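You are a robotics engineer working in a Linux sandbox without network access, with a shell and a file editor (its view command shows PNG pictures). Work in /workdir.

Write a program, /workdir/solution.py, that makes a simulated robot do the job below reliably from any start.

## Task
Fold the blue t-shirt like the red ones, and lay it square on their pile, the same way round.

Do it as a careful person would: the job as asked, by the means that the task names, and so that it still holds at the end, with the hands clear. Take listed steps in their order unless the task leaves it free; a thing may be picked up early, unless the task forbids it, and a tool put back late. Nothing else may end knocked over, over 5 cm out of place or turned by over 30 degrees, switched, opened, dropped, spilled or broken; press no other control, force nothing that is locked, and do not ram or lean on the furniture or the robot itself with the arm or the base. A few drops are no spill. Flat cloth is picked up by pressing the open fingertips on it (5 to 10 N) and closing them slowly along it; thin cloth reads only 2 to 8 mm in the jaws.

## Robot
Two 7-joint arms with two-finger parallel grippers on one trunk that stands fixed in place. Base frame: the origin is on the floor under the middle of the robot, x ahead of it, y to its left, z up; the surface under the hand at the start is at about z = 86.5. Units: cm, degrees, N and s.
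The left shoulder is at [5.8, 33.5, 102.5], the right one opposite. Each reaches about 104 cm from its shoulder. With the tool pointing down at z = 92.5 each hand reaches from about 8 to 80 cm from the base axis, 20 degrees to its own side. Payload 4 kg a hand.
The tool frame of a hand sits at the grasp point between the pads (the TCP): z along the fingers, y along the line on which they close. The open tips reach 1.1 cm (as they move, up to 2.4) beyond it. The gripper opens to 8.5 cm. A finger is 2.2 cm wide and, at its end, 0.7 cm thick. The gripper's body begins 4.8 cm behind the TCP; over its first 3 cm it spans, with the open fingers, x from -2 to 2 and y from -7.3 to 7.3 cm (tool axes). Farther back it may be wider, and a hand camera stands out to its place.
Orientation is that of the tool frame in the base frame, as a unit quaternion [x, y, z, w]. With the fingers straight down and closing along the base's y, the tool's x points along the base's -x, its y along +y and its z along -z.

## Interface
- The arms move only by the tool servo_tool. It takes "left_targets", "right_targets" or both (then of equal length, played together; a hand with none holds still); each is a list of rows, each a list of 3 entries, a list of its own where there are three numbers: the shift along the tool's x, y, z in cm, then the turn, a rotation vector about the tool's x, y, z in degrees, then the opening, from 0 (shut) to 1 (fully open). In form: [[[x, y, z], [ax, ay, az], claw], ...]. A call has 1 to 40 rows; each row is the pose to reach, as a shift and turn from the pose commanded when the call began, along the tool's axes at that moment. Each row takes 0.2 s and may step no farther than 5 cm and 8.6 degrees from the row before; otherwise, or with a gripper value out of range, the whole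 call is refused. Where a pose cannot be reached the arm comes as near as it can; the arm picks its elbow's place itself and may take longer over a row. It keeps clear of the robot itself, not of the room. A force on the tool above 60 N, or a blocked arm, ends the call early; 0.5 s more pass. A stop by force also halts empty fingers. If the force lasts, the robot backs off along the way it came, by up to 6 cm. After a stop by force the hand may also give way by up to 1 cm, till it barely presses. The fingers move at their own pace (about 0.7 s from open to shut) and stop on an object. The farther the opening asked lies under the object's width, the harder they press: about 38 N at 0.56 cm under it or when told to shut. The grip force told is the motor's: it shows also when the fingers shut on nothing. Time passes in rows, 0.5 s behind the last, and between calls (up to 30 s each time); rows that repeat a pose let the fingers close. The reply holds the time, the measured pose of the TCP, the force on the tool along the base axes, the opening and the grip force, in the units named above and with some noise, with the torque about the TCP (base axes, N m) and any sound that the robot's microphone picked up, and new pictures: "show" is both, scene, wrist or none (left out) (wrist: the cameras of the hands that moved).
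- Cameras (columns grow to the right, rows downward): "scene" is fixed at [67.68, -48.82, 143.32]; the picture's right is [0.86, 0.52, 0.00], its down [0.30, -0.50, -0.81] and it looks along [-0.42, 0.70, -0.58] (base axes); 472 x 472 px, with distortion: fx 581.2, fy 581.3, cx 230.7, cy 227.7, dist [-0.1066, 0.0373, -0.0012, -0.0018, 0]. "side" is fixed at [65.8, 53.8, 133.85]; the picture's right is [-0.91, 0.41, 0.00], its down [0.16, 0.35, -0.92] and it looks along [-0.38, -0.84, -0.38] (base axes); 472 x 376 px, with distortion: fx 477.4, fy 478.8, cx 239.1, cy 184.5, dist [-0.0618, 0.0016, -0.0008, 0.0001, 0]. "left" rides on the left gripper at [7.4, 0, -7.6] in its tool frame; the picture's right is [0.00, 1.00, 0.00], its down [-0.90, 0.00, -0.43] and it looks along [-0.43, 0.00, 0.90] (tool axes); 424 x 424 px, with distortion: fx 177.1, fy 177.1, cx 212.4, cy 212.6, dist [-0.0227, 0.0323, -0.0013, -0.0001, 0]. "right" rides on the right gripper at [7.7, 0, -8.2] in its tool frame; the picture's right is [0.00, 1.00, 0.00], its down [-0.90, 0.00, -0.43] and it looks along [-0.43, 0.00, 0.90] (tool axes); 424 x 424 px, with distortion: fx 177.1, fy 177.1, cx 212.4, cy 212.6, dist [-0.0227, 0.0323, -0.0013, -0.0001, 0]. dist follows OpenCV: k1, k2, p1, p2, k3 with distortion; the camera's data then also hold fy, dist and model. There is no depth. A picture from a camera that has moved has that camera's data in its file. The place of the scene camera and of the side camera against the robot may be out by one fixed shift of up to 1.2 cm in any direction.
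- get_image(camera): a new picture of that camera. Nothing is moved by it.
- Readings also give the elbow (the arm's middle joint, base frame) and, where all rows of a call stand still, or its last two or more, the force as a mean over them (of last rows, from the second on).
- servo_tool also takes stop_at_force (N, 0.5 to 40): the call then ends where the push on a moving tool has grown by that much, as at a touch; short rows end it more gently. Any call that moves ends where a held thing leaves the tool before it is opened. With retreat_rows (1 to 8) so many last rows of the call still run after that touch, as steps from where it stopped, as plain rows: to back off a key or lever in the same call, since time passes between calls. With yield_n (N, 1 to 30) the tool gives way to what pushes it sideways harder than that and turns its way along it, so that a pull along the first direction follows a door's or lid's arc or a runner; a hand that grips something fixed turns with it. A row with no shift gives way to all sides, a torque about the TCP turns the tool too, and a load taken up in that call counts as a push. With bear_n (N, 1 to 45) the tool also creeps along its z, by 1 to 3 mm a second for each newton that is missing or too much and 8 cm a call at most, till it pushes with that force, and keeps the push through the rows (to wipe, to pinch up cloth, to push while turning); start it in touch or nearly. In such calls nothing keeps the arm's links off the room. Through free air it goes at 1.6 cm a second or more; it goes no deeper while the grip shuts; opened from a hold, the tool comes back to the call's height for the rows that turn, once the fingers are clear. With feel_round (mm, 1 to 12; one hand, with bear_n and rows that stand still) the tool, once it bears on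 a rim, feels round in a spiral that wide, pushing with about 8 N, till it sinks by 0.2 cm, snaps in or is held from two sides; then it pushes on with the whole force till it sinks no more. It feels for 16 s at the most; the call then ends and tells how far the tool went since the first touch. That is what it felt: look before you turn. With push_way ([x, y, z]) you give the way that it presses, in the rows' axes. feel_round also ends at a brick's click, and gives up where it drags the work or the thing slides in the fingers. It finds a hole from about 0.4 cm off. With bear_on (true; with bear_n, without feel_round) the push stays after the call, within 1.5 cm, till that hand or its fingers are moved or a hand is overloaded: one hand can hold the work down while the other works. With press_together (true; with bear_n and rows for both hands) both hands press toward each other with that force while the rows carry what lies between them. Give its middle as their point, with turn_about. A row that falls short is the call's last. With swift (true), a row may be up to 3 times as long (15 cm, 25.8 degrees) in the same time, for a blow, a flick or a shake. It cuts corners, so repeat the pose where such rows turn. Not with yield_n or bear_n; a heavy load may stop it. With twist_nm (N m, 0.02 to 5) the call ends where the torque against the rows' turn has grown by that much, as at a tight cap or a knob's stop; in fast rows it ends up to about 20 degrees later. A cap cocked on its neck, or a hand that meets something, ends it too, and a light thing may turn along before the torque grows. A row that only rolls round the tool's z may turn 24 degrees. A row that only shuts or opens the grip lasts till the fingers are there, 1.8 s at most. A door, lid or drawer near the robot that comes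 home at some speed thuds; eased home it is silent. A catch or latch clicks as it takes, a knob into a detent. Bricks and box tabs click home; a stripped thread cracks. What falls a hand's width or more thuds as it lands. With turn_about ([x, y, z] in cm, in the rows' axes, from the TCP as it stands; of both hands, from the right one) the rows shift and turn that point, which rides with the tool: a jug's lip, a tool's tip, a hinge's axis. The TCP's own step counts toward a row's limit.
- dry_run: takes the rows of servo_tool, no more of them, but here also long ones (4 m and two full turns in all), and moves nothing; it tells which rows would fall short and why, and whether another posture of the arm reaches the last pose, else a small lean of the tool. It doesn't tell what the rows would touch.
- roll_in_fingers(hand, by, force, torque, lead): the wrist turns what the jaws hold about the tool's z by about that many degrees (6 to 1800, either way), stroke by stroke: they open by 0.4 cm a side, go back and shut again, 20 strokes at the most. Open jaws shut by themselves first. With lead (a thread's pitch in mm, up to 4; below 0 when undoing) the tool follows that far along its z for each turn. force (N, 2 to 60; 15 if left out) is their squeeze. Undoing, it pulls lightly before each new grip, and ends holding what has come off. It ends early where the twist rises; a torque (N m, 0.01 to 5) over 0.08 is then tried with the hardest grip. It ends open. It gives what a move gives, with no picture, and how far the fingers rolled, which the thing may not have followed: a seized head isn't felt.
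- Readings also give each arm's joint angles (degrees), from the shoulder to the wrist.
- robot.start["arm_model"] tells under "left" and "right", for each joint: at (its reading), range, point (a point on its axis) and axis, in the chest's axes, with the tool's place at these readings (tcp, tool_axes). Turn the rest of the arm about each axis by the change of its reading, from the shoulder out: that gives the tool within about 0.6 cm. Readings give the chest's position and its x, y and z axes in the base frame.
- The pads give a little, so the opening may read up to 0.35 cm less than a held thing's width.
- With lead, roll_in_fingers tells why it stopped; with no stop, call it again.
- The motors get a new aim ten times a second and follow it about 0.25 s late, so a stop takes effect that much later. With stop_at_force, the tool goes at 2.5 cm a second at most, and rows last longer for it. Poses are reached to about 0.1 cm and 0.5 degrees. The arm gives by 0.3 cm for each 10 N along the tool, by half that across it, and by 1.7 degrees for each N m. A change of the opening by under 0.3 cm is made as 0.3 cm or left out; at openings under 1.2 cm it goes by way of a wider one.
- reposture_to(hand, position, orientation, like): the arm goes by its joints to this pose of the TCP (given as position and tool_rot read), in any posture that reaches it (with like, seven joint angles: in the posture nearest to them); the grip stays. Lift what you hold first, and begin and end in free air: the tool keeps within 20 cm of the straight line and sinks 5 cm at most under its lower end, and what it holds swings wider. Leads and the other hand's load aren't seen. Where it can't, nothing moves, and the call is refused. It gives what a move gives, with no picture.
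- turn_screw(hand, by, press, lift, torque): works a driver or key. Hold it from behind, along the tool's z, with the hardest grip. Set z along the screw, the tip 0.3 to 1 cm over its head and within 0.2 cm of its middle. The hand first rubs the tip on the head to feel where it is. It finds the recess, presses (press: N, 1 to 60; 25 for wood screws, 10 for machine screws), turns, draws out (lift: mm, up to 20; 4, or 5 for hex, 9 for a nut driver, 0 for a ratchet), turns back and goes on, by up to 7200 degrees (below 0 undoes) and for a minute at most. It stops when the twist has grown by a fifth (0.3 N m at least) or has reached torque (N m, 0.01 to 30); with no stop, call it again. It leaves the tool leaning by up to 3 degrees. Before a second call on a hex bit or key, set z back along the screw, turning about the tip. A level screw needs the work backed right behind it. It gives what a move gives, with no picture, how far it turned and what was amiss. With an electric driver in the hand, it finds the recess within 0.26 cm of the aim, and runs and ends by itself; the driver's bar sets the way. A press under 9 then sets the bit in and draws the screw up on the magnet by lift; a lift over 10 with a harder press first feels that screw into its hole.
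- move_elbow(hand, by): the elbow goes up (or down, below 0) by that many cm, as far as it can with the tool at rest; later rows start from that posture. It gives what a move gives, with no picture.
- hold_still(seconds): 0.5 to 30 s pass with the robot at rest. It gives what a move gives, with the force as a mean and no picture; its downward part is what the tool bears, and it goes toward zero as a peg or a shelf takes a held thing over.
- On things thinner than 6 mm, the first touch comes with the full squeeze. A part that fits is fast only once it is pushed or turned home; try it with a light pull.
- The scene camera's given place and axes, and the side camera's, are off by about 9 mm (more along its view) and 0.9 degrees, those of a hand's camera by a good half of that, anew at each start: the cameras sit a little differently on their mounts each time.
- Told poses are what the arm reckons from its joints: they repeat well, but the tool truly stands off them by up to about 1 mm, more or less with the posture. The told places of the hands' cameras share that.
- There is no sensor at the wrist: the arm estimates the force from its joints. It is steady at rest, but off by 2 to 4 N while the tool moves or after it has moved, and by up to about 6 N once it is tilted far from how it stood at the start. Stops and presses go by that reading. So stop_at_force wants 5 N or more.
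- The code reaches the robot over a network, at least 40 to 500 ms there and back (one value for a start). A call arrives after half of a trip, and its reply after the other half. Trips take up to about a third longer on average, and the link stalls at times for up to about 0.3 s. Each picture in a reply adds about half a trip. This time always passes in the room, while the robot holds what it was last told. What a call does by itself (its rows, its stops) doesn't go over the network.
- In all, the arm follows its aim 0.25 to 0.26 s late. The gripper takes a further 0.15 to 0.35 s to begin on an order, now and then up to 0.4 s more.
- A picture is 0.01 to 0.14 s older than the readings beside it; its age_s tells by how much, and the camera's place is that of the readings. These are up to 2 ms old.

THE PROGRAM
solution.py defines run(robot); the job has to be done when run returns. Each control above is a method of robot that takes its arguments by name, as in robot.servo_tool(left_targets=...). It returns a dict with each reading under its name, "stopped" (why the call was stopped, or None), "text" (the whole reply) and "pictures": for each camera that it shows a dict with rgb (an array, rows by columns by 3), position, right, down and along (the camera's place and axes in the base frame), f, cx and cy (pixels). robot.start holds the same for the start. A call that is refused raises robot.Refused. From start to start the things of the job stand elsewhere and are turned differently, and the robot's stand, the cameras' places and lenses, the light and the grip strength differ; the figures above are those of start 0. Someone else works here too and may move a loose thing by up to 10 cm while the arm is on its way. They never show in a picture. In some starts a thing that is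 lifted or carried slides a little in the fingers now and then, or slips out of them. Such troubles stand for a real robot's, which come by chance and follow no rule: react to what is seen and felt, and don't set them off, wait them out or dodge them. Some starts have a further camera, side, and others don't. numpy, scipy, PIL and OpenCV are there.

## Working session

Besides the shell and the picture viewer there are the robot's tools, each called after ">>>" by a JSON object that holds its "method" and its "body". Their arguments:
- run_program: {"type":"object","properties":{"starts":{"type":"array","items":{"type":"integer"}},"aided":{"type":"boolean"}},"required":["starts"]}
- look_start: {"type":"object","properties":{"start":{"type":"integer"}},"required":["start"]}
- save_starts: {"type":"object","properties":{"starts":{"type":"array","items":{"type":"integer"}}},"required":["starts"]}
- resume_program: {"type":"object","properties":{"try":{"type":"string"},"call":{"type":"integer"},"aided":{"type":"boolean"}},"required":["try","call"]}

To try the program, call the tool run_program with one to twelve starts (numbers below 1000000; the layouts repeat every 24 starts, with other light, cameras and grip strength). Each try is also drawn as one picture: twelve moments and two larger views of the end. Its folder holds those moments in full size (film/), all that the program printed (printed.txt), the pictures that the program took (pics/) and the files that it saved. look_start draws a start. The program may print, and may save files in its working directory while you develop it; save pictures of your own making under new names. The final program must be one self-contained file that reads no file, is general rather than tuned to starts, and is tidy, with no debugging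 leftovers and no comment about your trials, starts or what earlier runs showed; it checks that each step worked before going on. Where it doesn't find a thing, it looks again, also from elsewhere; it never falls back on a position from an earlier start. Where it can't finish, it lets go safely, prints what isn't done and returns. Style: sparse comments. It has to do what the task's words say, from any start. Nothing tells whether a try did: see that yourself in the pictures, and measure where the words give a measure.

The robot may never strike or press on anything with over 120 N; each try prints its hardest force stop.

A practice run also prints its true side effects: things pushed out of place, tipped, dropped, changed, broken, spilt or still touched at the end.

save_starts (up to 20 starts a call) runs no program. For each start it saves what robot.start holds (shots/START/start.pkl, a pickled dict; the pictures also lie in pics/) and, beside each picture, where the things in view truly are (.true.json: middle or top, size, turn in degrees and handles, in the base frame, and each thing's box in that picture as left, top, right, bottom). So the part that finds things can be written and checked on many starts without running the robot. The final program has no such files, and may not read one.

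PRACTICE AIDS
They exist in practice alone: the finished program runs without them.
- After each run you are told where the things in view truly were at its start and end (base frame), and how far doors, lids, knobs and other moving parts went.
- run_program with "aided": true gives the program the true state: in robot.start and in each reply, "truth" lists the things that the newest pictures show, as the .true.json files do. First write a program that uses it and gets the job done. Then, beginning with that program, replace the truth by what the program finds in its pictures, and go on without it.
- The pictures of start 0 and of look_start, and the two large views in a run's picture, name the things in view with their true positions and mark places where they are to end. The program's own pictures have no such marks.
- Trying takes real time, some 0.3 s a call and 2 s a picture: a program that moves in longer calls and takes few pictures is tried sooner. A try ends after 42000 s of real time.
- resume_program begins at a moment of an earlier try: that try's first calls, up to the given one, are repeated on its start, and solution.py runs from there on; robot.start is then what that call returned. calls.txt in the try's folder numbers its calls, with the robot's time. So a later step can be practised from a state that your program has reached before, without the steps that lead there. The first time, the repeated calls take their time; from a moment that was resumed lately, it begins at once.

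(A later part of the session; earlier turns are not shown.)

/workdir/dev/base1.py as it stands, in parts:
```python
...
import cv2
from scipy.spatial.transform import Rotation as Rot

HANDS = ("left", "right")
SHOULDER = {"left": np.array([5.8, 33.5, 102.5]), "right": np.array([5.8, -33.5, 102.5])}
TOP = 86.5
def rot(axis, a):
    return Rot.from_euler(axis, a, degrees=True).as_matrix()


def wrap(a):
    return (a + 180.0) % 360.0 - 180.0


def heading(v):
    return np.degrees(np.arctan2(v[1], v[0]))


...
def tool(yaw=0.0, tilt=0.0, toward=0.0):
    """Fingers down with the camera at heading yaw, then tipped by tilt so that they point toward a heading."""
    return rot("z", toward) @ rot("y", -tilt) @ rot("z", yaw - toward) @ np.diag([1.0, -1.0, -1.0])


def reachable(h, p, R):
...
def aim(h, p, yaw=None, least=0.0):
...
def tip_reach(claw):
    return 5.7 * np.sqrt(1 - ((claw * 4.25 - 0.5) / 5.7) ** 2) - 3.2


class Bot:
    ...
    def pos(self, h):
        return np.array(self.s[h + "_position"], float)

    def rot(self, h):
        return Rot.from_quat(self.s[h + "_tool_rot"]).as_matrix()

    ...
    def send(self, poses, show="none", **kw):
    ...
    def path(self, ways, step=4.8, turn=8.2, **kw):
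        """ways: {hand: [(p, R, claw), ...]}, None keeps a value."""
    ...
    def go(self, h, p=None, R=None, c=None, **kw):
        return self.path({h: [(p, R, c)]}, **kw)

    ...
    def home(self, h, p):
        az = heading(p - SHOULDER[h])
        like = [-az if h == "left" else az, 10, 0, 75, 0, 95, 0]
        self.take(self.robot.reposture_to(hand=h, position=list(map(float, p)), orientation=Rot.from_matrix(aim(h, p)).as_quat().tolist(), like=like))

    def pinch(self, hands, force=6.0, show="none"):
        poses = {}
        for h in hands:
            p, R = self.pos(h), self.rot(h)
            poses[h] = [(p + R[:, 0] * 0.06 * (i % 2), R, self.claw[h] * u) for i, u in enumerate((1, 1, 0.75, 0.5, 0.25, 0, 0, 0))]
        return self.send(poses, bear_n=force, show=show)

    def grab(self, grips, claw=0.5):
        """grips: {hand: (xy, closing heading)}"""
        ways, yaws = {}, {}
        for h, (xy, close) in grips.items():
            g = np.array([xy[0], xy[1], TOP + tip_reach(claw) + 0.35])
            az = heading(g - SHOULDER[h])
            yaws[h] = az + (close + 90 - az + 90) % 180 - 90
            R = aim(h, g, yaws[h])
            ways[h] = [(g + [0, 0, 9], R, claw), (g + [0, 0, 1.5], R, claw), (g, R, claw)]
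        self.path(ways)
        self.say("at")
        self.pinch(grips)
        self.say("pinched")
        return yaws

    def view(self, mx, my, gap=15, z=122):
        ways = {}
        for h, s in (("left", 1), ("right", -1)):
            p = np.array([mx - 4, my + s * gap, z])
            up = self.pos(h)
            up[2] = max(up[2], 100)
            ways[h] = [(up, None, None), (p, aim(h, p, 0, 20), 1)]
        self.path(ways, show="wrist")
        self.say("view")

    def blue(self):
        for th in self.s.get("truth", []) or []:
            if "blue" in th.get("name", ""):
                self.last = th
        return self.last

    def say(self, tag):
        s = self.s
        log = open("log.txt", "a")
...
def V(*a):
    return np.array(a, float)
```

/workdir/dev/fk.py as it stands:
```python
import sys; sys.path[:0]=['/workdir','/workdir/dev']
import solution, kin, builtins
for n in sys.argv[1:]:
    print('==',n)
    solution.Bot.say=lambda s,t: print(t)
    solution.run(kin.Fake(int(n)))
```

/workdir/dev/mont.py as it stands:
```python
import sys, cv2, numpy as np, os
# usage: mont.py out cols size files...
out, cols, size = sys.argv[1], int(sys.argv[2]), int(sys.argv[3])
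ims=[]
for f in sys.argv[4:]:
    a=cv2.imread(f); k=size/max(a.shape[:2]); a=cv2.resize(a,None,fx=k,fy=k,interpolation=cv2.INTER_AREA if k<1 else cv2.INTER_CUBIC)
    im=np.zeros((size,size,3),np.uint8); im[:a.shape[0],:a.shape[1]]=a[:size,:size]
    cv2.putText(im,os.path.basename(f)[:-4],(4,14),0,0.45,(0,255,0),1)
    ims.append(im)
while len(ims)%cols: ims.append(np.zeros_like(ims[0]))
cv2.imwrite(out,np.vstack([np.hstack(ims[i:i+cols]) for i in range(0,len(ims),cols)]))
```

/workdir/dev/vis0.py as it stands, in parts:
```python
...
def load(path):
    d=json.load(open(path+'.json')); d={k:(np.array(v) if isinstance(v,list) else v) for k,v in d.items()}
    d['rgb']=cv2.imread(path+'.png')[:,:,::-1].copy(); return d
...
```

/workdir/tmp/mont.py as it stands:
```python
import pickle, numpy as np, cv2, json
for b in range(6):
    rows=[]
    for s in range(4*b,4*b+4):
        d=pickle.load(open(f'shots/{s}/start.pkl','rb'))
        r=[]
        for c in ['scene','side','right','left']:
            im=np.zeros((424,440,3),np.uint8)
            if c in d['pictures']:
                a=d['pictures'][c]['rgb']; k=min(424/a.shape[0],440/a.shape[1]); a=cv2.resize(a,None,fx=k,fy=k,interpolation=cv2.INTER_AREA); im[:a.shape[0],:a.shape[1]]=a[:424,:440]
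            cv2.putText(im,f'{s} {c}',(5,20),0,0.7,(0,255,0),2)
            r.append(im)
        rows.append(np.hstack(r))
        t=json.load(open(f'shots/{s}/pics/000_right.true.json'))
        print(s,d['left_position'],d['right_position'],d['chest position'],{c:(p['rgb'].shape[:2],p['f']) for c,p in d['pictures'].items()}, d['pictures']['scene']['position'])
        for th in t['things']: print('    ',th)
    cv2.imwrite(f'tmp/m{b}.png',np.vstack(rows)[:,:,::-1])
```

```bash
cd /workdir; ls runs; d=$(ls -d runs/* | tail -1); ls $d $d/pics | grep -v json | tr '\n' ' '; cat $d/log.txt | sed 's/ q\[[^]]*\]//g'
```

```text
003_start1
004_start1
005_start23
005_start3
005_start8
005_start9
006_start9
runs/006_start9: calls.txt film film.png log.txt pics printed.txt solution.py  runs/006_start9/pics: 023_left.png 023_right.png 023_scene.png 025_left.png 025_right.png 030_left.png 030_right.png 030_scene.png 032_left.png 032_right.png 034_left.png 034_right.png at t 61.6 real 36 | l [56.57, 3.01, 89.11] F[-0.9, 2.4, -0.8] o4.35 g0.9 | r [38.09, -33.76, 89.2] F[0.2, 0.3, 2.4] o4.24 g0.2
     {'top_z': 89.8, 'own_corners': [[60.0, -10.6, 87.9], [38.5, 10.5, 86.6], [54.9, 2.8, 86.6], [37.6, -34.7, 86.6]], 'lies_open': 0.48, 'neck': [54.5, -20.5, 86.7]}
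pinched t 70.5 real 279 | l [56.6, 2.77, 89.26] F[0.0, -1.4, 6.0] o0.45 g24.1 | r [38.19, -33.69, 89.33] F[0.5, 4.3, 4.5] o0.61 g12.7
     {'top_z': 89.9, 'own_corners': [[59.3, -10.2, 87.9], [38.5, 10.5, 86.6], [54.4, 3.0, 86.8], [37.5, -33.8, 86.8]], 'lies_open': 0.47, 'neck': [54.1, -19.6, 86.7]}
hang t 73.4 real 358 | l [36.15, 8.07, 126.55] F[1.0, 2.2, -2.2] o0.45 g24.0 | r [36.15, -32.15, 126.75] F[-0.5, 0.9, -0.5] o0.51 g24.0
     {'top_z': 127.3, 'own_corners': [[39.5, -3.0, 116.3], [31.7, 8.7, 105.5], [34.5, 8.5, 123.4], [35.7, -32.3, 124.2]], 'lies_open': 0.22, 'neck': [38.1, -13.0, 113.8]}
laid t 78.2 real 462 | l [72.9, 9.97, 93.54] F[-0.2, 2.7, -0.8] o3.84 g0.0 | r [73.13, -34.04, 93.72] F[-1.9, 1.6, 0.1] o3.81 g0.0
     {'top_z': 89.7, 'own_corners': [[70.8, -2.4, 86.6], [51.8, 7.9, 86.7], [72.0, 9.5, 87.1], [73.4, -33.5, 87.1]], 'lies_open': 0.39, 'neck': [65.8, -12.0, 86.7]}
view t 81.7 real 475 | l [53.16, 3.12, 121.94] F[-0.8, 1.8, -2.3] o8.51 g0.0 | r [53.11, -26.89, 121.99] F[-0.8, -1.0, 0.9] o8.51 g0.1
     {'top_z': 89.7, 'own_corners': [[70.8, -2.4, 86.6], [51.8, 7.9, 86.7], [72.0, 9.5, 87.1], [73.4, -33.5, 87.1]], 'lies_open': 0.39, 'neck': [65.8, -12.0, 86.7]}
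at t 85.8 real 509 | l [53.33, 6.75, 89.19] F[0.8, 2.4, -1.6] o4.29 g0.1 | r [72.36, -1.07, 89.72] F[-1.5, 0.2, 9.2] o4.32 g1.4
     {'top_z': 89.5, 'own_corners': [[70.7, -2.4, 86.6], [51.8, 7.9, 86.9], [72.0, 9.5, 87.1], [73.6, -33.2, 87.3]], 'lies_open': 0.39, 'neck': [65.7, -12.0, 86.8]}
pinched t 94.6 real 785 | l [53.41, 6.49, 89.13] F[0.2, 0.6, 5.9] o0.35 g6.6 | r [72.34, -1.14, 89.86] F[-0.3, -1.1, 6.3] o0.83 g11.3
     {'top_z': 89.6, 'own_corners': [[70.8, -1.2, 86.6], [52.1, 6.5, 87.4], [72.0, 9.3, 87.1], [75.1, -32.3, 87.1]], 'lies_open': 0.37, 'neck': [65.8, -10.9, 86.7]}
hang2 t 98.4 real 920 | l [76.33, -2.53, 133.08] F[-2.0, 0.8, -3.8] o0.4 g7.1 | r [76.13, -21.62, 133.39] F[-2.9, 1.4, 1.2] o0.72 g9.2
     {'top_z': 134.5, 'own_corners': [[79.9, -20.0, 129.0], [76.8, -3.4, 131.2], [84.2, -17.5, 122.8], [84.4, -29.2, 100.5]], 'lies_open': 0.15, 'neck': [81.8, -17.3, 120.7]}
laid t 103.5 real 1050 | l [38.24, -0.92, 93.45] F[-1.0, 2.1, -2.0] o3.81 g0.1 | r [38.23, -22.87, 93.3] F[-3.2, 2.9, 0.3] o3.84 g0.0
     {'top_z': 92.5, 'own_corners': [[40.8, -21.2, 89.1], [39.1, -1.5, 89.2], [47.8, -17.6, 89.1], [68.4, -29.9, 87.6]], 'lies_open': 0.3, 'neck': [48.2, -17.0, 88.2]}
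view t 106.6 real 1069 | l [52.95, 2.84, 122.02] F[0.3, 1.5, -1.5] o8.51 g0.0 | r [52.93, -26.92, 122.13] F[-0.7, -0.1, 0.6] o8.51 g0.1
     {'top_z': 92.5, 'own_corners': [[40.8, -21.2, 89.1], [39.1, -1.5, 89.2], [47.8, -17.6, 89.1], [68.4, -29.9, 87.6]], 'lies_open': 0.3, 'neck': [48.2, -17.0, 88.2]}
view t 109.0 real 1076 | l [56.0, 0.15, 112.11] F[-2.4, 1.0, -2.2] o8.51 g0.0 | r [56.05, -23.98, 111.9] F[-2.4, -1.8, -0.7] o8.51 g0.1
     {'top_z': 92.5, 'own_corners': [[40.8, -21.2, 89.1], [39.1, -1.5, 89.2], [47.8, -17.6, 89.1], [68.4, -29.9, 87.6]], 'lies_open': 0.3, 'neck': [48.2, -17.0, 88.2]}
empty t 111.5 real 1081 | l [55.99, 0.15, 112.07] F[-2.7, 1.1, -2.1] o0.0 g18.8 | r [56.06, -23.98, 111.91] F[-2.4, -1.8, -0.8] o8.51 g0.1
     {'top_z': 92.5, 'own_corners': [[40.8, -21.2, 89.1], [39.1, -1.5, 89.2], [47.8, -17.6, 89.1], [68.4, -29.9, 87.6]], 'lies_open': 0.3, 'neck': [48.2, -17.0, 88.2]}
```

```bash
cd /workdir; p=runs/006_start9/pics; python3 dev/mont.py tmp/a.png 3 424 $p/023_left.png $p/023_right.png $p/023_scene.png $p/025_right.png $p/030_scene.png $p/034_right.png
```

```text
(no output)
```

View /workdir/tmp/a.png

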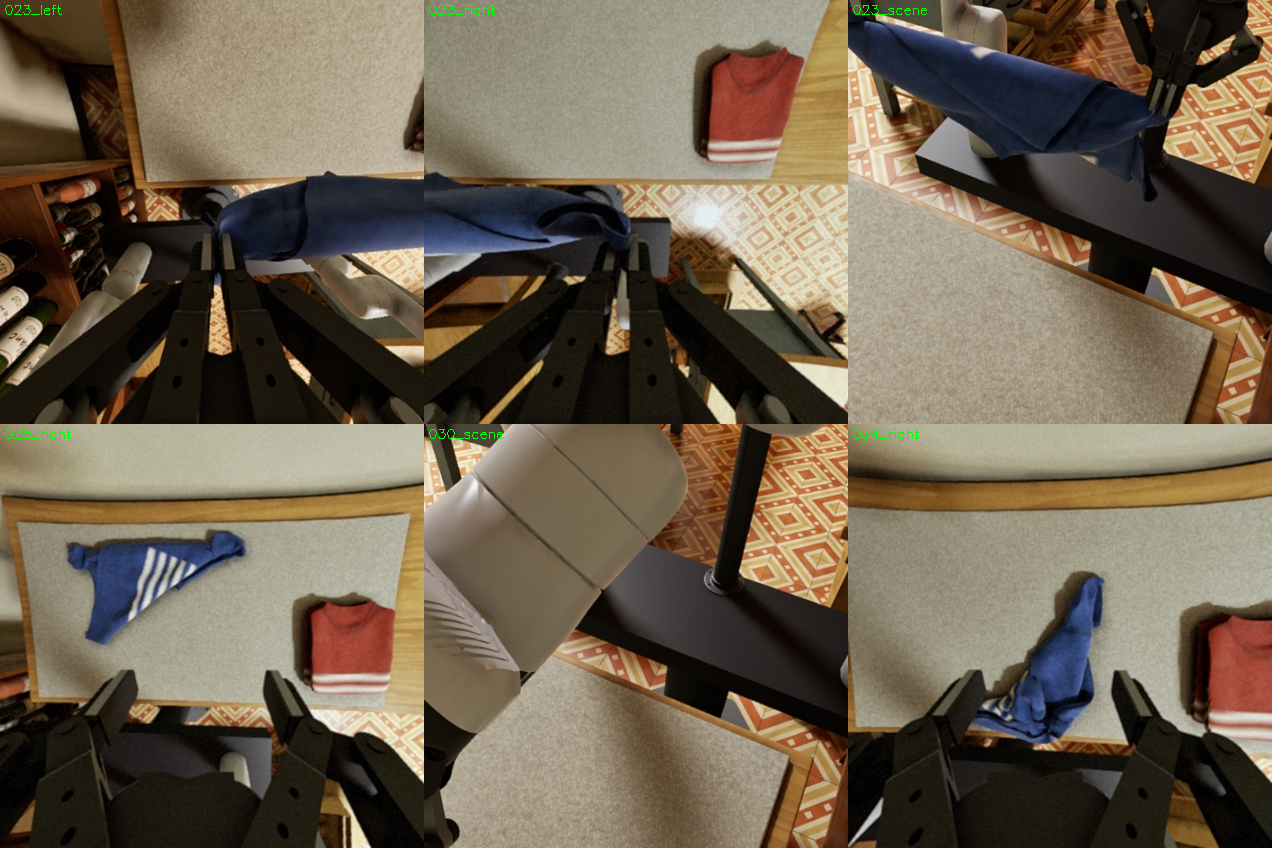

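```bash
cd /workdir/dev && cat > vis1.py <<'E'

RES = 0.25
GX, GY = np.meshgrid(np.arange(10, 100, RES), np.arange(-105, 105, RES), indexing="ij")


def cell(p):
    p = np.asarray(p, float)
    return (p[..., 0] - GX[0, 0]) / RES, (p[..., 1] - GY[0, 0]) / RES


def points(mask):
    return np.stack([GX[mask], GY[mask]], -1)


def sample(field, p):
    return ndi.map_coordinates(field, cell(p), order=1, mode="nearest")


def disk(r):
    n = 2 * int(round(r / RES)) + 1
    return cv2.getStructuringElement(cv2.MORPH_ELLIPSE, (n, n))


def morph(mask, op, r):
    return cv2.morphologyEx(mask.astype(np.uint8), op, disk(r)) > 0


def largest(mask):
    lab, n = ndi.label(mask)
    return lab == 1 + np.argmax(np.bincount(lab.ravel(), minlength=2)[1:])


def project(pic, P):
    d = P - pic["position"]
    z = d @ pic["along"]
    x, y = d @ pic["right"] / np.maximum(z, 1e-3), d @ pic["down"] / np.maximum(z, 1e-3)
    k1, k2, p1, p2, k3 = pic.get("dist", np.zeros(5))
    r2 = np.minimum(x * x + y * y, 9.0)
    g = 1 + r2 * (k1 + r2 * (k2 + r2 * k3))
    u = pic["cx"] + pic["f"] * (x * g + 2 * p1 * x * y + p2 * (r2 + 2 * x * x))
    v = pic["cy"] + pic.get("fy", pic["f"]) * (y * g + p1 * (r2 + 2 * y * y) + 2 * p2 * x * y)
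    return np.where(z > 0, u, -1e3), np.where(z > 0, v, -1e3)


class View:
    """A hand camera's picture laid on a level plane, its colours taken relative to the mat's."""

    def __init__(self, pic, z):
        self.pic = pic
        u, v = project(pic, np.stack([GX, GY, np.full_like(GX, z)], -1))
        h, w = pic["rgb"].shape[:2]
        between = (np.abs(u - pic["cx"]) < 0.24 * pic["f"]) & (v < pic["cy"] + 0.6 * pic["f"])
        self.seen = (u > 1) & (u < w - 2) & (v > 1) & ((v < pic["cy"] + 0.08 * pic["f"]) | between)
        self.rgb = cv2.remap(pic["rgb"].astype(np.float32), u.astype(np.float32), v.astype(np.float32), cv2.INTER_LINEAR) + 3
        self.off = np.hypot(GX - pic["position"][0], GY - pic["position"][1]) / (pic["position"][2] - z)
        r, g, b = np.moveaxis(cv2.GaussianBlur(self.rgb, (0, 0), 1.5), -1, 0)
        warm = (r - b) / (r + b)
        grey = self.seen & (self.off < 1.0) & (g > 45) & (warm > -0.06) & (warm < 0.24)
        self.mat_rgb = np.median(self.rgb[grey], 0) if grey.sum() > 200 else np.array([130.0, 122.0, 110.0])
        self.rel = self.rgb / self.mat_rgb
        r, g, b = np.moveaxis(self.rel, -1, 0)
        self.blue = (b - r) / (b + r + 0.04)
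        self.red = (r - g) / (r + g + 0.04)


def merged(views, name):
    weight = np.array([v.seen / (0.3 + v.off ** 2) ** 3 for v in views])
    total = weight.sum(0)
    field = sum(w * getattr(v, name) for w, v in zip(weight, views)) / np.maximum(total, 1e-9)
    return field.astype(np.float32), total > 0


def find_mat(views):
    """Bounds [near, far, right, left] of the mat; nan where an edge is out of view."""
    blue, seen = merged(views, "blue")
    red, _ = merged(views, "red")
    smooth = cv2.GaussianBlur(blue, (0, 0), 1.0)
    mat = largest(morph(seen & (smooth > -0.13) & (red < 0.12), cv2.MORPH_OPEN, 2.0))
    pile = morph(seen & (red > 0.25), cv2.MORPH_OPEN, 2.0)
    bounds = []
    for axis, grid in ((0, GX), (1, GY)):
        for sign in (-1, 1):
            lines = np.flatnonzero(mat.any(axis))
            ends = np.argmax(np.where(mat, sign * grid, -1e9), axis)[lines]
            beyond = np.clip(ends + sign * 6, 0, grid.shape[axis] - 1)
            at, out = ((ends, lines), (beyond, lines)) if axis == 0 else ((lines, ends), (lines, beyond))
            value = grid[at][seen[out] & ~pile[out]]
            count = (np.abs(value[:, None] - value[None]) < 1.0).sum(1)
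            good = len(value) and count.max() > 8 / RES
            bounds.append(np.median(value[np.abs(value - value[np.argmax(count)]) < 1.0]) if good else np.nan)
    return np.array(bounds)


def find_shirt(views):
    blue, seen = merged(views, "blue")
    cloth = morph(seen & (blue > 0.17), cv2.MORPH_OPEN, 0.3)
    whole = largest(morph(cloth, cv2.MORPH_CLOSE, 2.0))
    return whole, cloth & whole
E
sed -i 's/^from scipy.spatial.transform import Rotation as Rot/from scipy import ndimage as ndi\nfrom scipy.spatial.transform import Rotation as Rot/' base1.py; cat base1.py vis1.py > lib.py; cat > ../tmp/t.py <<'E'
import sys,glob,pickle; sys.path.insert(0,'/workdir/dev')
from lib import *
from vis0 import load
for s in range(24):
    d=pickle.load(open(f'/workdir/shots/{s}/start.pkl','rb'))
    t=time.time(); vs=[View(d['pictures'][h],TOP) for h in HANDS]
    m=find_mat(vs); w,c=find_shirt(vs)
    print(s,m.round(1),np.round([m[1]-m[0],m[3]-m[2]],1),points(w).mean(0).round(1),[v.mat_rgb.round() for v in vs],round(time.time()-t,2))
for r,k in (('005_start3','016'),('005_start9','013'),('006_start9','025')):
    vs=[View(load(f'/workdir/runs/{r}/pics/{k}_{h}'),TOP) for h in HANDS]
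    print(find_mat(vs))
E
python3 ../tmp/t.py
```

```text
0 [35.5 80.5  nan 23. ] [45. nan] [52.  -7.3] [array([166., 152., 127.], dtype=float32), array([198., 186., 166.], dtype=float32)] 0.13
1 [25.2 71.2  2.5 71.8] [46.  69.2] [48.9 43.4] [array([109., 103.,  97.], dtype=float32), array([142., 131., 122.], dtype=float32)] 0.1
2 [40. 84. nan 27.] [44. nan] [59.6  5.8] [array([157., 140., 115.], dtype=float32), array([190., 179., 152.], dtype=float32)] 0.07
3 [ 30.2  76.  -42.2  27.2] [45.8 69.5] [46.4  1.4] [array([139., 116.,  96.], dtype=float32), array([160., 141., 117.], dtype=float32)] 0.07
4 [24.8 70.5  nan 72.5] [45.8  nan] [46.1 51.8] [array([223., 212., 185.], dtype=float32), array([205., 188., 165.], dtype=float32)] 0.07
5 [ 25.2  69.8 -26.2  42.8] [44.5 69. ] [40.2 20.7] [array([153., 140., 122.], dtype=float32), array([173., 161., 141.], dtype=float32)] 0.06
6 [ 25.2  70.5 -47.2  23. ] [45.2 70.2] [42.7 -6.6] [array([164., 141., 112.], dtype=float32), array([193., 183., 157.], dtype=float32)] 0.06
7 [39.5 84.2  nan 26.8] [44.8  nan] [51.7  8.9] [array([161., 145., 121.], dtype=float32), array([214., 197., 172.], dtype=float32)] 0.06
8 [40.  85.2  nan 27.2] [45.2  nan] [54.7 -0.1] [array([133., 117.,  99.], dtype=float32), array([172., 158., 137.], dtype=float32)] 0.07
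9 [ 35.   80.  -47.8   5.8] [45.  53.5] [50.4 -5.4] [array([152., 137., 112.], dtype=float32), array([168., 164., 145.], dtype=float32)] 0.07
10 [30.  75.2  9.  77. ] [45.2 68. ] [46.6 57.5] [array([205., 184., 158.], dtype=float32), array([199., 188., 162.], dtype=float32)] 0.06
11 [34.8 80.   3.5 73. ] [45.2 69.5] [51.1 50.1] [array([141., 129., 112.], dtype=float32), array([148., 134., 118.], dtype=float32)] 0.06
12 [40.  44.8  nan 27.5] [4.8 nan] [52.   8.4] [array([137., 115.,  95.], dtype=float32), array([137., 122., 102.], dtype=float32)] 0.06
13 [ 25.8  69.2 -46.   22. ] [43.5 68. ] [44.7 -7.3] [array([103.,  93.,  81.], dtype=float32), array([155., 149., 137.], dtype=float32)] 0.06
14 [30.  75.5  nan 73.2] [45.5  nan] [45.5 50. ] [array([179., 158., 139.], dtype=float32), array([184., 161., 139.], dtype=float32)] 0.07
15 [ 24.8  70.8 -28.   41.8] [46.  69.8] [40.3 12.7] [array([125., 115.,  99.], dtype=float32), array([169., 157., 140.], dtype=float32)] 0.08
16 [30.2 75.5  7.   nan] [45.2  nan] [54.9 54.6] [array([143., 122.,  99.], dtype=float32), array([160., 149., 127.], dtype=float32)] 0.06
17 [ 30.   76.2 -22.5  47. ] [46.2 69.5] [51.2 25.5] [array([140., 127., 114.], dtype=float32), array([198., 184., 162.], dtype=float32)] 0.07
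18 [ 34.2  79.8 -47.9  21.8] [45.5 69.6] [55.6 -6.6] [array([135., 124., 105.], dtype=float32), array([231., 217., 193.], dtype=float32)] 0.07
19 [ 34.5  81.5 -48.8  22.5] [47.  71.2] [53.1 -7.2] [array([180., 163., 141.], dtype=float32), array([189., 176., 161.], dtype=float32)] 0.07
20 [ 34.8  79.  -47.2   nan] [44.2  nan] [50.9 -8.4] [array([151., 133., 114.], dtype=float32), array([206., 192., 181.], dtype=float32)] 0.07
21 [ 34.5  78.8 -47.5  22.2] [44.2 69.8] [50.1  1.7] [array([138., 123., 104.], dtype=float32), array([166., 156., 140.], dtype=float32)] 0.07
22 [40.  44.5 -2.5 66.8] [ 4.5 69.2] [57.9 44.3] [array([167., 150., 128.], dtype=float32), array([166., 145., 119.], dtype=float32)] 0.07
23 [ 39.8  84.5 -33.   37.2] [44.8 70.2] [50.  16.9] [array([168., 147., 121.], dtype=float32), array([170., 154., 128.], dtype=float32)] 0.07
[ 30.    75.5  -42.75  28.25]
[ 35.5   81.   -45.75  22.5 ]
[ 35.5   80.75 -68.75  22.5 ]
```

```bash
cd /workdir/dev && python3 - <<'E'
s=open('base1.py').read()
a=s.index('    def pinch('); e=s.index('    def blue(')
s=s[:a]+'''    def pinch(self, hands, force=6.0, show="none"):
        poses = {}
        for h in hands:
            p, R = self.pos(h), self.rot(h)
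            if self.mode == "bear":
                poses[h] = [(p, R, self.claw[h] * u) for u in (1, 1, 0)]
            else:
                g = self.goal[h]
                poses[h] = [(g + R[:, 0] * 0.15 * (i % 2) + [0, 0, dz], R, self.claw[h] * u) for i, (u, dz) in enumerate(((1, -0.3), (1, -0.55), (0.8, -0.5), (0.6, -0.45), (0.4, -0.4), (0.2, -0.4), (0, -0.4), (0, -0.4), (0, -0.4), (0, -0.4)))]
        return self.send(poses, show=show, **({"bear_n": force} if self.mode == "bear" else {}))

    def grab(self, grips, claw=0.5):
        """grips: {hand: (xy, closing heading)}"""
        ways, yaws, self.goal = {}, {}, {}
        for h, (xy, close) in grips.items():
            g = np.array([xy[0], xy[1], TOP + tip_reach(claw) + 0.55])
            az = heading(g - SHOULDER[h])
            mid = az + (0 if len(grips) == 1 else 35 if h == "left" else -35)
            yaws[h] = mid + (close + 90 - mid + 90) % 180 - 90
            R = aim(h, g, yaws[h])
            tip = tip_reach(claw)
            g = g - tip * R[:, 2] - [0, 0, tip] + [0, 0, 1.1 * abs(R[2, 0]) + 2.8 * abs(R[2, 1])]
            self.goal[h] = g
            ways[h] = [(g + [0, 0, 12], R, claw), (g + [0, 0, 1.5], R, claw), (g, R, claw)]
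        self.path(ways)
        self.say("at")
        self.pinch(grips)
        self.say("pinched")
        return yaws

    def view(self, mx, my, gap=14, z=123, yaw=0):
        ways = {}
        for h, s in (("left", 1), ("right", -1)):
            p = np.array([mx - 14, s * max(s * my + gap, -8), z])
            up = self.pos(h)
            up[2] = max(up[2], 100)
            R = tool(s * yaw, 10, 0)
            ways[h] = [(up, None, None), (p, R if reachable(h, p, R) else aim(h, p, s * yaw, 10), 1)]
        r = self.path(ways, show="wrist")
        self.say("view")
        return r["pictures"]

'''+s[e:]
open('base1.py','w').write(s)
E
cat > e4.py <<'E'

def carry(b, seq, yaws):
    ways = {}
    for h in seq:
        ways[h] = [(p, aim(h, p, y), 0) for p, y in zip(seq[h], yaws[h])]
        ways[h] += [(None, None, 0.45), (seq[h][-1] + [0, 0, 5], None, 0.45)]
    return ways


def split(b, ways, k):
    b.path({h: w[:k] for h, w in ways.items()}, show="both")
    b.say("hang")
    b.path({h: w[k:] for h, w in ways.items()})
    b.say("laid")


def run(robot):
    b = Bot(robot)
    fake = robot.__class__.__name__ == "Fake"
    c = V(*b.blue()["centre"])
    n = {54.0: 0, 47.8: 1, 59.3: 2, 45.0: 4, 40.7: 5, 42.4: 6, 58.6: 7, 48.5: 10}[c[0]]
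    b.mode = "bear" if n in (0, 1, 2, 4) else "pos"
    d2 = 1 if n in (0, 1, 5, 6) else -1
    face = -1 if n in (0, 5, 2) else 1
    S = V(*b.blue()["own_corners"][3])
    m = find_mat([View(robot.start["pictures"][h], TOP) for h in HANDS])
    for h in HANDS:
        p = b.pos(h)
        b.home(h, V(40, p[1], 120))
    mx, my = m[0] + 22.7, np.clip(0, m[3] - 40, m[3] - 29)
    b.view(mx, my, 22, 120, 70)
    b.view(mx, my, 22, 110, -60)
    b.view(mx, my)
    d = (c - S) * [1, 1, 0]
    d /= np.linalg.norm(d)
    h, o, s = ("left", "right", 1) if S[1] > 0 else ("right", "left", -1)
    p = V(35, -s * 45 + (my if s > 0 else -10), 120)
    b.go(o, p, aim(o, p))
    y = b.grab({h: (S + 1.0 * d, heading(d))})[h]
    g = b.pos(h)
    y1 = y + (0 - y + 90) % 180 - 90
    seq = [g + [0, 0, 22], V(mx - 3, (g[1] + my - s * 28) / 2, 138), V(mx - 3, my - s * 28, 138), V(mx, my - s * 17, 131), V(mx, my + s * 18, 95), V(mx, my + s * 23, 90)]
    b.path(carry(b, {h: seq}, {h: [y] + [y1] * 5}))
    b.say("laid")
    b.view(mx, my)

    K = np.array(b.blue()["own_corners"])[:, :2]
    if fake:
        K = V([mx, my], [mx + 4, my - s * 22], [mx, my], [mx, my + s * 23])
    u = (K[1] - K[3]) / np.linalg.norm(K[1] - K[3])
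    half = np.linalg.norm(K[1] - K[3]) / 2 - 1.4 + 0.7
    ys = b.grab({h: (K[3] + 1.0 * u, heading(u)), o: (K[1] - 1.8 * u, heading(u))})
    seq, yaws = {}, {}
    for k, t in (("left", 1), ("right", -1)):
        seq[k] = [b.pos(k) + [0, 0, 12]] + [V(mx + d2 * x, my + t * half, z) for x, z in ((-16, 118), (-8, 110), (8, 93), (12, 89.8))]
        yaws[k] = [ys[k]] + [ys[k] + (0 - ys[k] + 90) % 180 - 90] * 4
    split(b, carry(b, seq, yaws), 2)
    b.view(mx, my)

    K = np.array(b.blue()["own_corners"])[:, :2]
    N = np.array(b.blue()["neck"])[:2]
    if fake:
        K = V([mx, my], [mx + d2 * 12, my - s * 22], [mx - d2 * 5, my - s * 14], [mx + d2 * 12, my + s * 23])
        N = V(mx - d2 * 5, my + s * 8)
    u = (K[3] - K[1]) / np.linalg.norm(K[3] - K[1])
    w = (N - K[2]) / np.linalg.norm(N - K[2])
    ys = b.grab({o: (K[1] + 1.8 * u, heading(u)), h: (K[2] + 1.0 * w, heading(w))})
    d3 = -s * face
    seq, yaws = {}, {}
    for k, t, up in ((h, s, 0), (o, -s, -6)):
        seq[k] = [b.pos(k) + [0, 0, 8]] + [V(mx + d3 * (x + e * up), my + t * 13.5 - s * 5, z + (1 - e) * up) for x, z, e in ((-12, 125, 0), (-22, 137, 0), (-13, 129, 0), (18, 95, 1), (22, 89.8, 1))]
        turn = wrap(90 * s - heading(K[2] - K[1]))
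        yaws[k] = [ys[k]] + [ys[k] + turn] * 5
    split(b, carry(b, seq, yaws), 3)
    b.view(mx, my)
    b.view(mx + 4, my, 12, 113)
E
cat base1.py vis1.py e4.py > ../solution.py; python3 fk.py 0 1 2 4 5 6 7 10 > ../tmp/fk.txt; grep -n '==\|gap 1\|gap [0-9] \|err [1-9]\|Error' ../tmp/fk.txt
```

```text
1:== 0
29:   [14] t52.2 n12 gap 12 l err 0.0 q[16, 58, -1, 40, 1, 82, -16] elb[40, 24, 125] r err 0.0 q[39, 50, -4, 58, 3, 72, -42] elb[31, -14, 130]
31:   [15] t53.7 n3 gap 12 l err 0.0 q[16, 58, -1, 40, 1, 82, -16] elb[40, 24, 125] r err 0.0 q[39, 50, -4, 58, 3, 72, -42] elb[31, -14, 130]
33:   [16] t57.6 n15 gap 12 l err 0.0 q[19, 32, 10, 37, -9, 57, -77] elb[28, 26, 138] r err 0.0 q[8, 29, -15, 38, 12, 51, 46] elb[26, -31, 139]
41:== 1
69:   [14] t52.6 n12 gap 16 l err 0.0 q[-3, 27, -33, 108, 18, 50, -39] elb[24, 35, 140] r err 0.0 q[42, 57, 7, 42, -6, 75, -37] elb[33, -10, 125]
71:   [15] t54.1 n3 gap 16 l err 0.0 q[-3, 27, -33, 108, 18, 50, -39] elb[24, 35, 140] r err 0.0 q[42, 57, 7, 42, -6, 75, -37] elb[33, -10, 125]
73:   [16] t58.0 n15 gap 16 l err 0.0 q[-24, 26, -45, 34, 30, 79, 61] elb[22, 41, 140] r err 0.0 q[43, 33, 18, 40, -17, 50, -94] elb[23, -18, 138]
75:   [17] t64.5 n28 gap 10 l err 23.5 q[-127, -100, 8, 140, -52, 113, 135] elb[31, 0, 95] r err 0.0 q[70, 35, 17, 77, -10, 69, -117] elb[15, -10, 137]
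77:   [18] t67.6 n11 gap 1 l err 0.0 q[-139, -29, -54, 78, -37, 115, 71] elb[21, 19, 139] r err 0.0 q[59, 21, 6, 47, -3, 102, -54] elb[14, -20, 142]
79:   [19] t69.3 n4 gap 11 l err 0.0 q[-137, -38, -58, 94, -43, 103, 73] elb[25, 14, 135] r err 0.0 q[61, 25, 8, 60, 5, 89, -54] elb[15, -18, 141]
81:== 2
109:   [14] t51.8 n13 gap 16 l err 0.0 q[19, 31, 2, 95, -1, 54, -17] elb[26, 26, 139] r err 0.0 q[37, 58, 5, 42, -5, 65, -33] elb[35, -12, 125]
111:   [15] t53.3 n3 gap 16 l err 0.0 q[19, 31, 2, 95, -1, 54, -17] elb[26, 26, 139] r err 0.0 q[37, 58, 5, 42, -5, 65, -33] elb[35, -12, 125]
113:   [16] t57.2 n15 gap 16 l err 0.0 q[8, 34, -11, 39, 9, 47, 49] elb[30, 30, 137] r err 0.0 q[22, 33, 16, 39, -17, 39, -73] elb[28, -25, 138]
121:== 4
149:   [14] t52.4 n13 gap 16 l err 0.0 q[-6, 37, -36, 91, 24, 59, -37] elb[31, 36, 136] r err 0.0 q[60, 39, 6, 80, -4, 62, -54] elb[20, -10, 135]
151:   [15] t53.9 n3 gap 17 l err 0.0 q[-6, 37, -36, 91, 24, 59, -37] elb[31, 36, 136] r err 0.0 q[60, 39, 6, 80, -4, 62, -54] elb[20, -10, 135]
153:   [16] t57.8 n15 gap 16 l err 0.0 q[-18, 23, -25, 36, 15, 77, -63] elb[21, 38, 141] r err 0.0 q[34, 33, -6, 39, 5, 50, 26] elb[25, -21, 138]
155:   [17] t64.3 n28 gap 12 l err 15.2 q[25, -117, -155, 141, -38, 68, -155] elb[-27, 50, 83] r err 0.0 q[57, 35, -8, 76, 5, 69, 0] elb[20, -13, 137]
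157:   [18] t68.8 n18 gap 17 l err 26.2 q[31, 35, -172, 143, -39, 106, -173] elb[28, 22, 137] r err 0.0 q[59, 20, 6, 48, -2, 102, -55] elb[14, -21, 142]
159:   [19] t71.3 n8 gap 14 l err 24.0 q[27, 41, -172, 143, -28, 106, -173] elb[32, 22, 134] r err 0.0 q[61, 24, 7, 61, 5, 89, -55] elb[15, -18, 141]
161:== 5
189:   [14] t55.6 n12 gap 9 l err 0.0 q[32, 48, -36, 72, 28, 69, -68] elb[33, 17, 131] r err 0.0 q[30, 43, 26, 75, -19, 66, -2] elb[31, -19, 133]
191:   [15] t58.5 n10 gap 11 l err 0.0 q[31, 48, -36, 72, 28, 69, -68] elb[33, 17, 131] r err 0.0 q[30, 43, 26, 75, -19, 66, -2] elb[32, -19, 133]
193:   [16] t62.2 n14 gap 10 l err 0.0 q[-31, -14, -40, 55, -26, 113, 39] elb[-4, 28, 143] r err 0.0 q[77, -12, 23, 68, 8, 110, -115] elb[5, -42, 144]
201:== 6
215:   [7] t34.3 n35 gap 18 r err 0.0 q[10, 21, 6, 100, -2, 60, -3] elb[21, -31, 142]
229:   [14] t55.0 n12 gap 12 l err 0.0 q[26, 43, 12, 72, -9, 66, -13] elb[32, 21, 133] r err 0.0 q[42, 40, -8, 78, 6, 62, -52] elb[26, -15, 135]
231:   [15] t57.9 n10 gap 13 l err 0.0 q[26, 43, 12, 72, -9, 65, -12] elb[32, 21, 133] r err 0.0 q[42, 40, -8, 78, 6, 62, -52] elb[26, -15, 135]
233:   [16] t61.6 n14 gap 12 l err 0.0 q[63, -8, 13, 65, 3, 108, -114] elb[4, 38, 144] r err 0.0 q[13, -12, -15, 58, -9, 110, 31] elb[-2, -36, 144]
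241:== 7
269:   [14] t54.6 n13 gap 16 l err 0.0 q[17, 30, -3, 96, 2, 54, -20] elb[27, 27, 139] r err 0.0 q[35, 59, 0, 39, 0, 68, -35] elb[36, -12, 124]
271:   [15] t57.5 n10 gap 16 l err 0.0 q[17, 31, -3, 96, 2, 53, -20] elb[27, 27, 139] r err 0.0 q[35, 59, 0, 39, 0, 68, -35] elb[36, -12, 124]
273:   [16] t61.4 n15 gap 16 l err 0.0 q[11, 6, -18, 52, 3, 108, 37] elb[10, 33, 144] r err 0.0 q[41, 6, 12, 42, -3, 108, -96] elb[10, -30, 144]
281:== 10
309:   [14] t55.6 n13 gap 12 l err 0.0 q[0, 38, -17, 83, 12, 61, -19] elb[32, 34, 136] r err 0.0 q[72, 51, 38, 63, -30, 75, -37] elb[17, -2, 129]
311:   [15] t58.5 n10 gap 14 l err 0.0 q[0, 39, -17, 83, 12, 60, -19] elb[32, 34, 135] r err 0.0 q[72, 51, 38, 63, -30, 75, -37] elb[17, -2, 128]
313:   [16] t62.6 n16 gap 13 l err 0.0 q[-12, 26, -3, 35, 2, 68, -55] elb[24, 37, 140] r err 0.0 q[45, 40, 26, 38, -29, 38, 40] elb[26, -14, 135]
```

```bash
cd /workdir/dev && python3 - <<'E'
s=open('e4.py').read()
head=s[:s.index('def run')]
open('e5.py','w').write(head+'''def run(robot):
    b = Bot(robot)
    mx, my, s, h, o = 58, -8, -1, "right", "left"
    b.mode = "pos"
    if robot.__class__.__name__ == "Fake":
        b.home("left", V(52, 3, 122)); b.home("right", V(52, -27, 122))
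    p = V(42, 20, 115)
    b.go("left", p, aim("left", p, 0))
    ys = b.grab({"left": (V(38.5, 8.7), 90), "right": (V(56.3, 2.6), 90)})
    d3 = 1
    seq, yaws = {}, {}
    for k, t, up in ((h, s, 0), (o, -s, -6)):
        seq[k] = [b.pos(k) + [0, 0, 8]] + [V(mx + d3 * (x + e * up), my + t * 13.5 - s * 5, z + (1 - e) * up) for x, z, e in ((-12, 125, 0), (-23, 137, 0), (-14, 129, 0), (18, 95, 1), (22, 89.8, 1))]
        yaws[k] = [ys[k]] + [{"left": 30, "right": -60}[k]] * 5
    split(b, carry(b, seq, yaws), 3)
    b.view(mx, my)
    b.view(mx + 4, my, 12, 113)
''')
E
cat base1.py vis1.py e5.py > ../solution.py; python3 fk.py 9
```

```text
== 9
   reposture left 0.0 [ 33.  28.   1.  39.  -1. 102.   1.]
   reposture right 0.0 [  8.  22.   1.  46.  -0. 110.   1.]
   [1] t9.9 n5 gap 34 l err 0.0 q[26, 9, 8, 77, -1, 94, -18] elb[12, 30, 144]
   [2] t13.2 n12 gap 16 l err 0.0 q[38, 24, 2, 108, -1, 49, -36] elb[20, 23, 141] r err 0.0 q[35, 49, 0, 59, 0, 72, -35] elb[32, -15, 130]
at
   [3] t16.1 n10 gap 16 l err 0.0 q[38, 24, 2, 108, -1, 48, -35] elb[20, 23, 141] r err 0.0 q[35, 49, 0, 59, 0, 71, -35] elb[32, -15, 130]
pinched
   [4] t19.8 n14 gap 16 l err 0.0 q[44, 3, 7, 55, -1, 108, -67] elb[8, 32, 144] r err 0.0 q[39, -4, 8, 53, 1, 107, -90] elb[4, -35, 144]
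hang
   [5] t24.3 n18 gap 28 l err 0.0 q[21, 58, 12, 30, -10, 84, -45] elb[40, 21, 124] r err 0.0 q[16, 58, 15, 32, -14, 75, -68] elb[41, -24, 124]
laid
   [6] t27.4 n11 gap 28 l err 0.0 q[44, 18, 8, 52, 4, 102, -36] elb[16, 24, 142] r err 0.0 q[23, 6, 5, 67, 2, 97, -17] elb[10, -32, 144]
view
   [7] t29.1 n4 gap 24 l err 0.0 q[43, 21, 8, 66, 3, 85, -36] elb[18, 23, 142] r err 0.0 q[23, 10, 5, 81, 2, 80, -19] elb[13, -31, 144]
view
```

>>> {"method": "resume_program", "body": {"try": "runs/005_start9", "call": 11, "aided": true}}

```text
start 9: the program ran to its end; ended at 83 s after 7 calls; force stops 0; side effects: none; picture: runs/007_start9/film.png
truly, at the start (base frame, cm): small blue t-shirt middle [51.3, -3.5, 90.0], its own corners (two of the hem, then the upper outer ends) [[55.8, -2.2, 86.8], [51.7, -2.2, 86.6], [45.7, 3.0, 86.6], [54.8, -13.3, 86.6]], the middle of its top edge [46.3, -5.7, 87.1], 21% lying open
truly, at the end (base frame, cm): small blue t-shirt middle [65.0, -3.1, 87.5], its own corners (two of the hem, then the upper outer ends) [[58.2, -1.6, 87.2], [75.3, 11.0, 86.6], [81.6, -14.5, 86.6], [39.7, -1.7, 87.3]], the middle of its top edge [59.1, -17.5, 87.2], 62% lying open; top left linen drawer middle [51.8, -12.5, 69.2], slid to 0.0 (shut 0.0, open 32.8)
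truly, parts that move: top left linen drawer slides from 0 (shut) to 328 (open) mm: 0 at the start, 0 to 0 on the way, 0 at the end; upper left linen drawer slides from 0 (shut) to 328 (open) mm: 0 at the start, 0 to 0 on the way, 0 at the end
```

```bash
cd /workdir; d=$(ls -d runs/* | tail -1); cat $d/log.txt | sed 's/ q\[[^]]*\]//g'; python3 dev/mont.py tmp/a.png 4 424 $(ls $d/pics/*.png | head -8)
```

```text
at t 64.6 real 43 | l [38.43, 8.72, 89.37] F[1.2, 1.2, -2.6] o4.32 g0.1 | r [56.29, 2.67, 89.41] F[-1.0, -0.9, 1.5] o4.24 g0.0
     {'top_z': 89.8, 'own_corners': [[60.0, -10.6, 87.9], [39.6, 10.5, 86.6], [54.8, 2.7, 86.6], [37.7, -34.8, 86.8]], 'lies_open': 0.49, 'neck': [54.4, -20.6, 86.7]}
pinched t 67.9 real 108 | l [38.69, 8.54, 89.32] F[1.3, -1.2, 5.6] o0.67 g6.8 | r [56.52, 2.55, 89.25] F[-1.2, -0.6, 6.9] o0.61 g6.0
     {'top_z': 89.8, 'own_corners': [[60.1, -9.1, 88.0], [40.0, 8.8, 86.6], [54.9, 3.8, 86.6], [38.0, -33.5, 86.9]], 'lies_open': 0.47, 'neck': [54.9, -19.3, 86.7]}
hang t 71.5 real 198 | l [34.88, 10.3, 130.69] F[-0.1, -1.6, -1.6] o0.64 g6.3 | r [34.9, -16.67, 136.58] F[2.1, 3.1, 0.0] o0.4 g24.2
     {'top_z': 136.4, 'own_corners': [[31.5, -3.4, 114.9], [37.3, 10.2, 126.9], [36.1, -14.5, 134.1], [26.8, -3.5, 93.8]], 'lies_open': 0.16, 'neck': [35.2, -18.3, 112.2]}
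laid t 76.5 real 280 | l [74.13, 10.66, 94.79] F[0.8, 1.7, -3.9] o3.81 g0.0 | r [80.06, -16.5, 94.74] F[-1.6, -1.0, 1.5] o3.81 g0.1
     {'top_z': 91.3, 'own_corners': [[58.2, -1.6, 87.2], [75.3, 11.0, 86.6], [81.6, -14.5, 86.6], [39.7, -1.7, 87.3]], 'lies_open': 0.62, 'neck': [59.1, -17.5, 87.2]}
view t 80.3 real 291 | l [44.03, 5.94, 122.81] F[-0.5, 1.6, -0.9] o8.51 g0.0 | r [44.24, -22.03, 123.1] F[-0.5, -0.6, 1.0] o8.51 g0.1
     {'top_z': 91.3, 'own_corners': [[58.2, -1.6, 87.2], [75.3, 11.0, 86.6], [81.6, -14.5, 86.6], [39.7, -1.7, 87.3]], 'lies_open': 0.62, 'neck': [59.1, -17.5, 87.2]}
view t 82.8 real 297 | l [47.98, 3.99, 113.11] F[0.9, 3.2, -2.9] o8.51 g0.1 | r [47.9, -20.05, 113.16] F[0.0, 0.6, 1.2] o8.51 g0.1
     {'top_z': 91.3, 'own_corners': [[58.2, -1.6, 87.2], [75.3, 11.0, 86.6], [81.6, -14.5, 86.6], [39.7, -1.7, 87.3]], 'lies_open': 0.62, 'neck': [59.1, -17.5, 87.2]}
```

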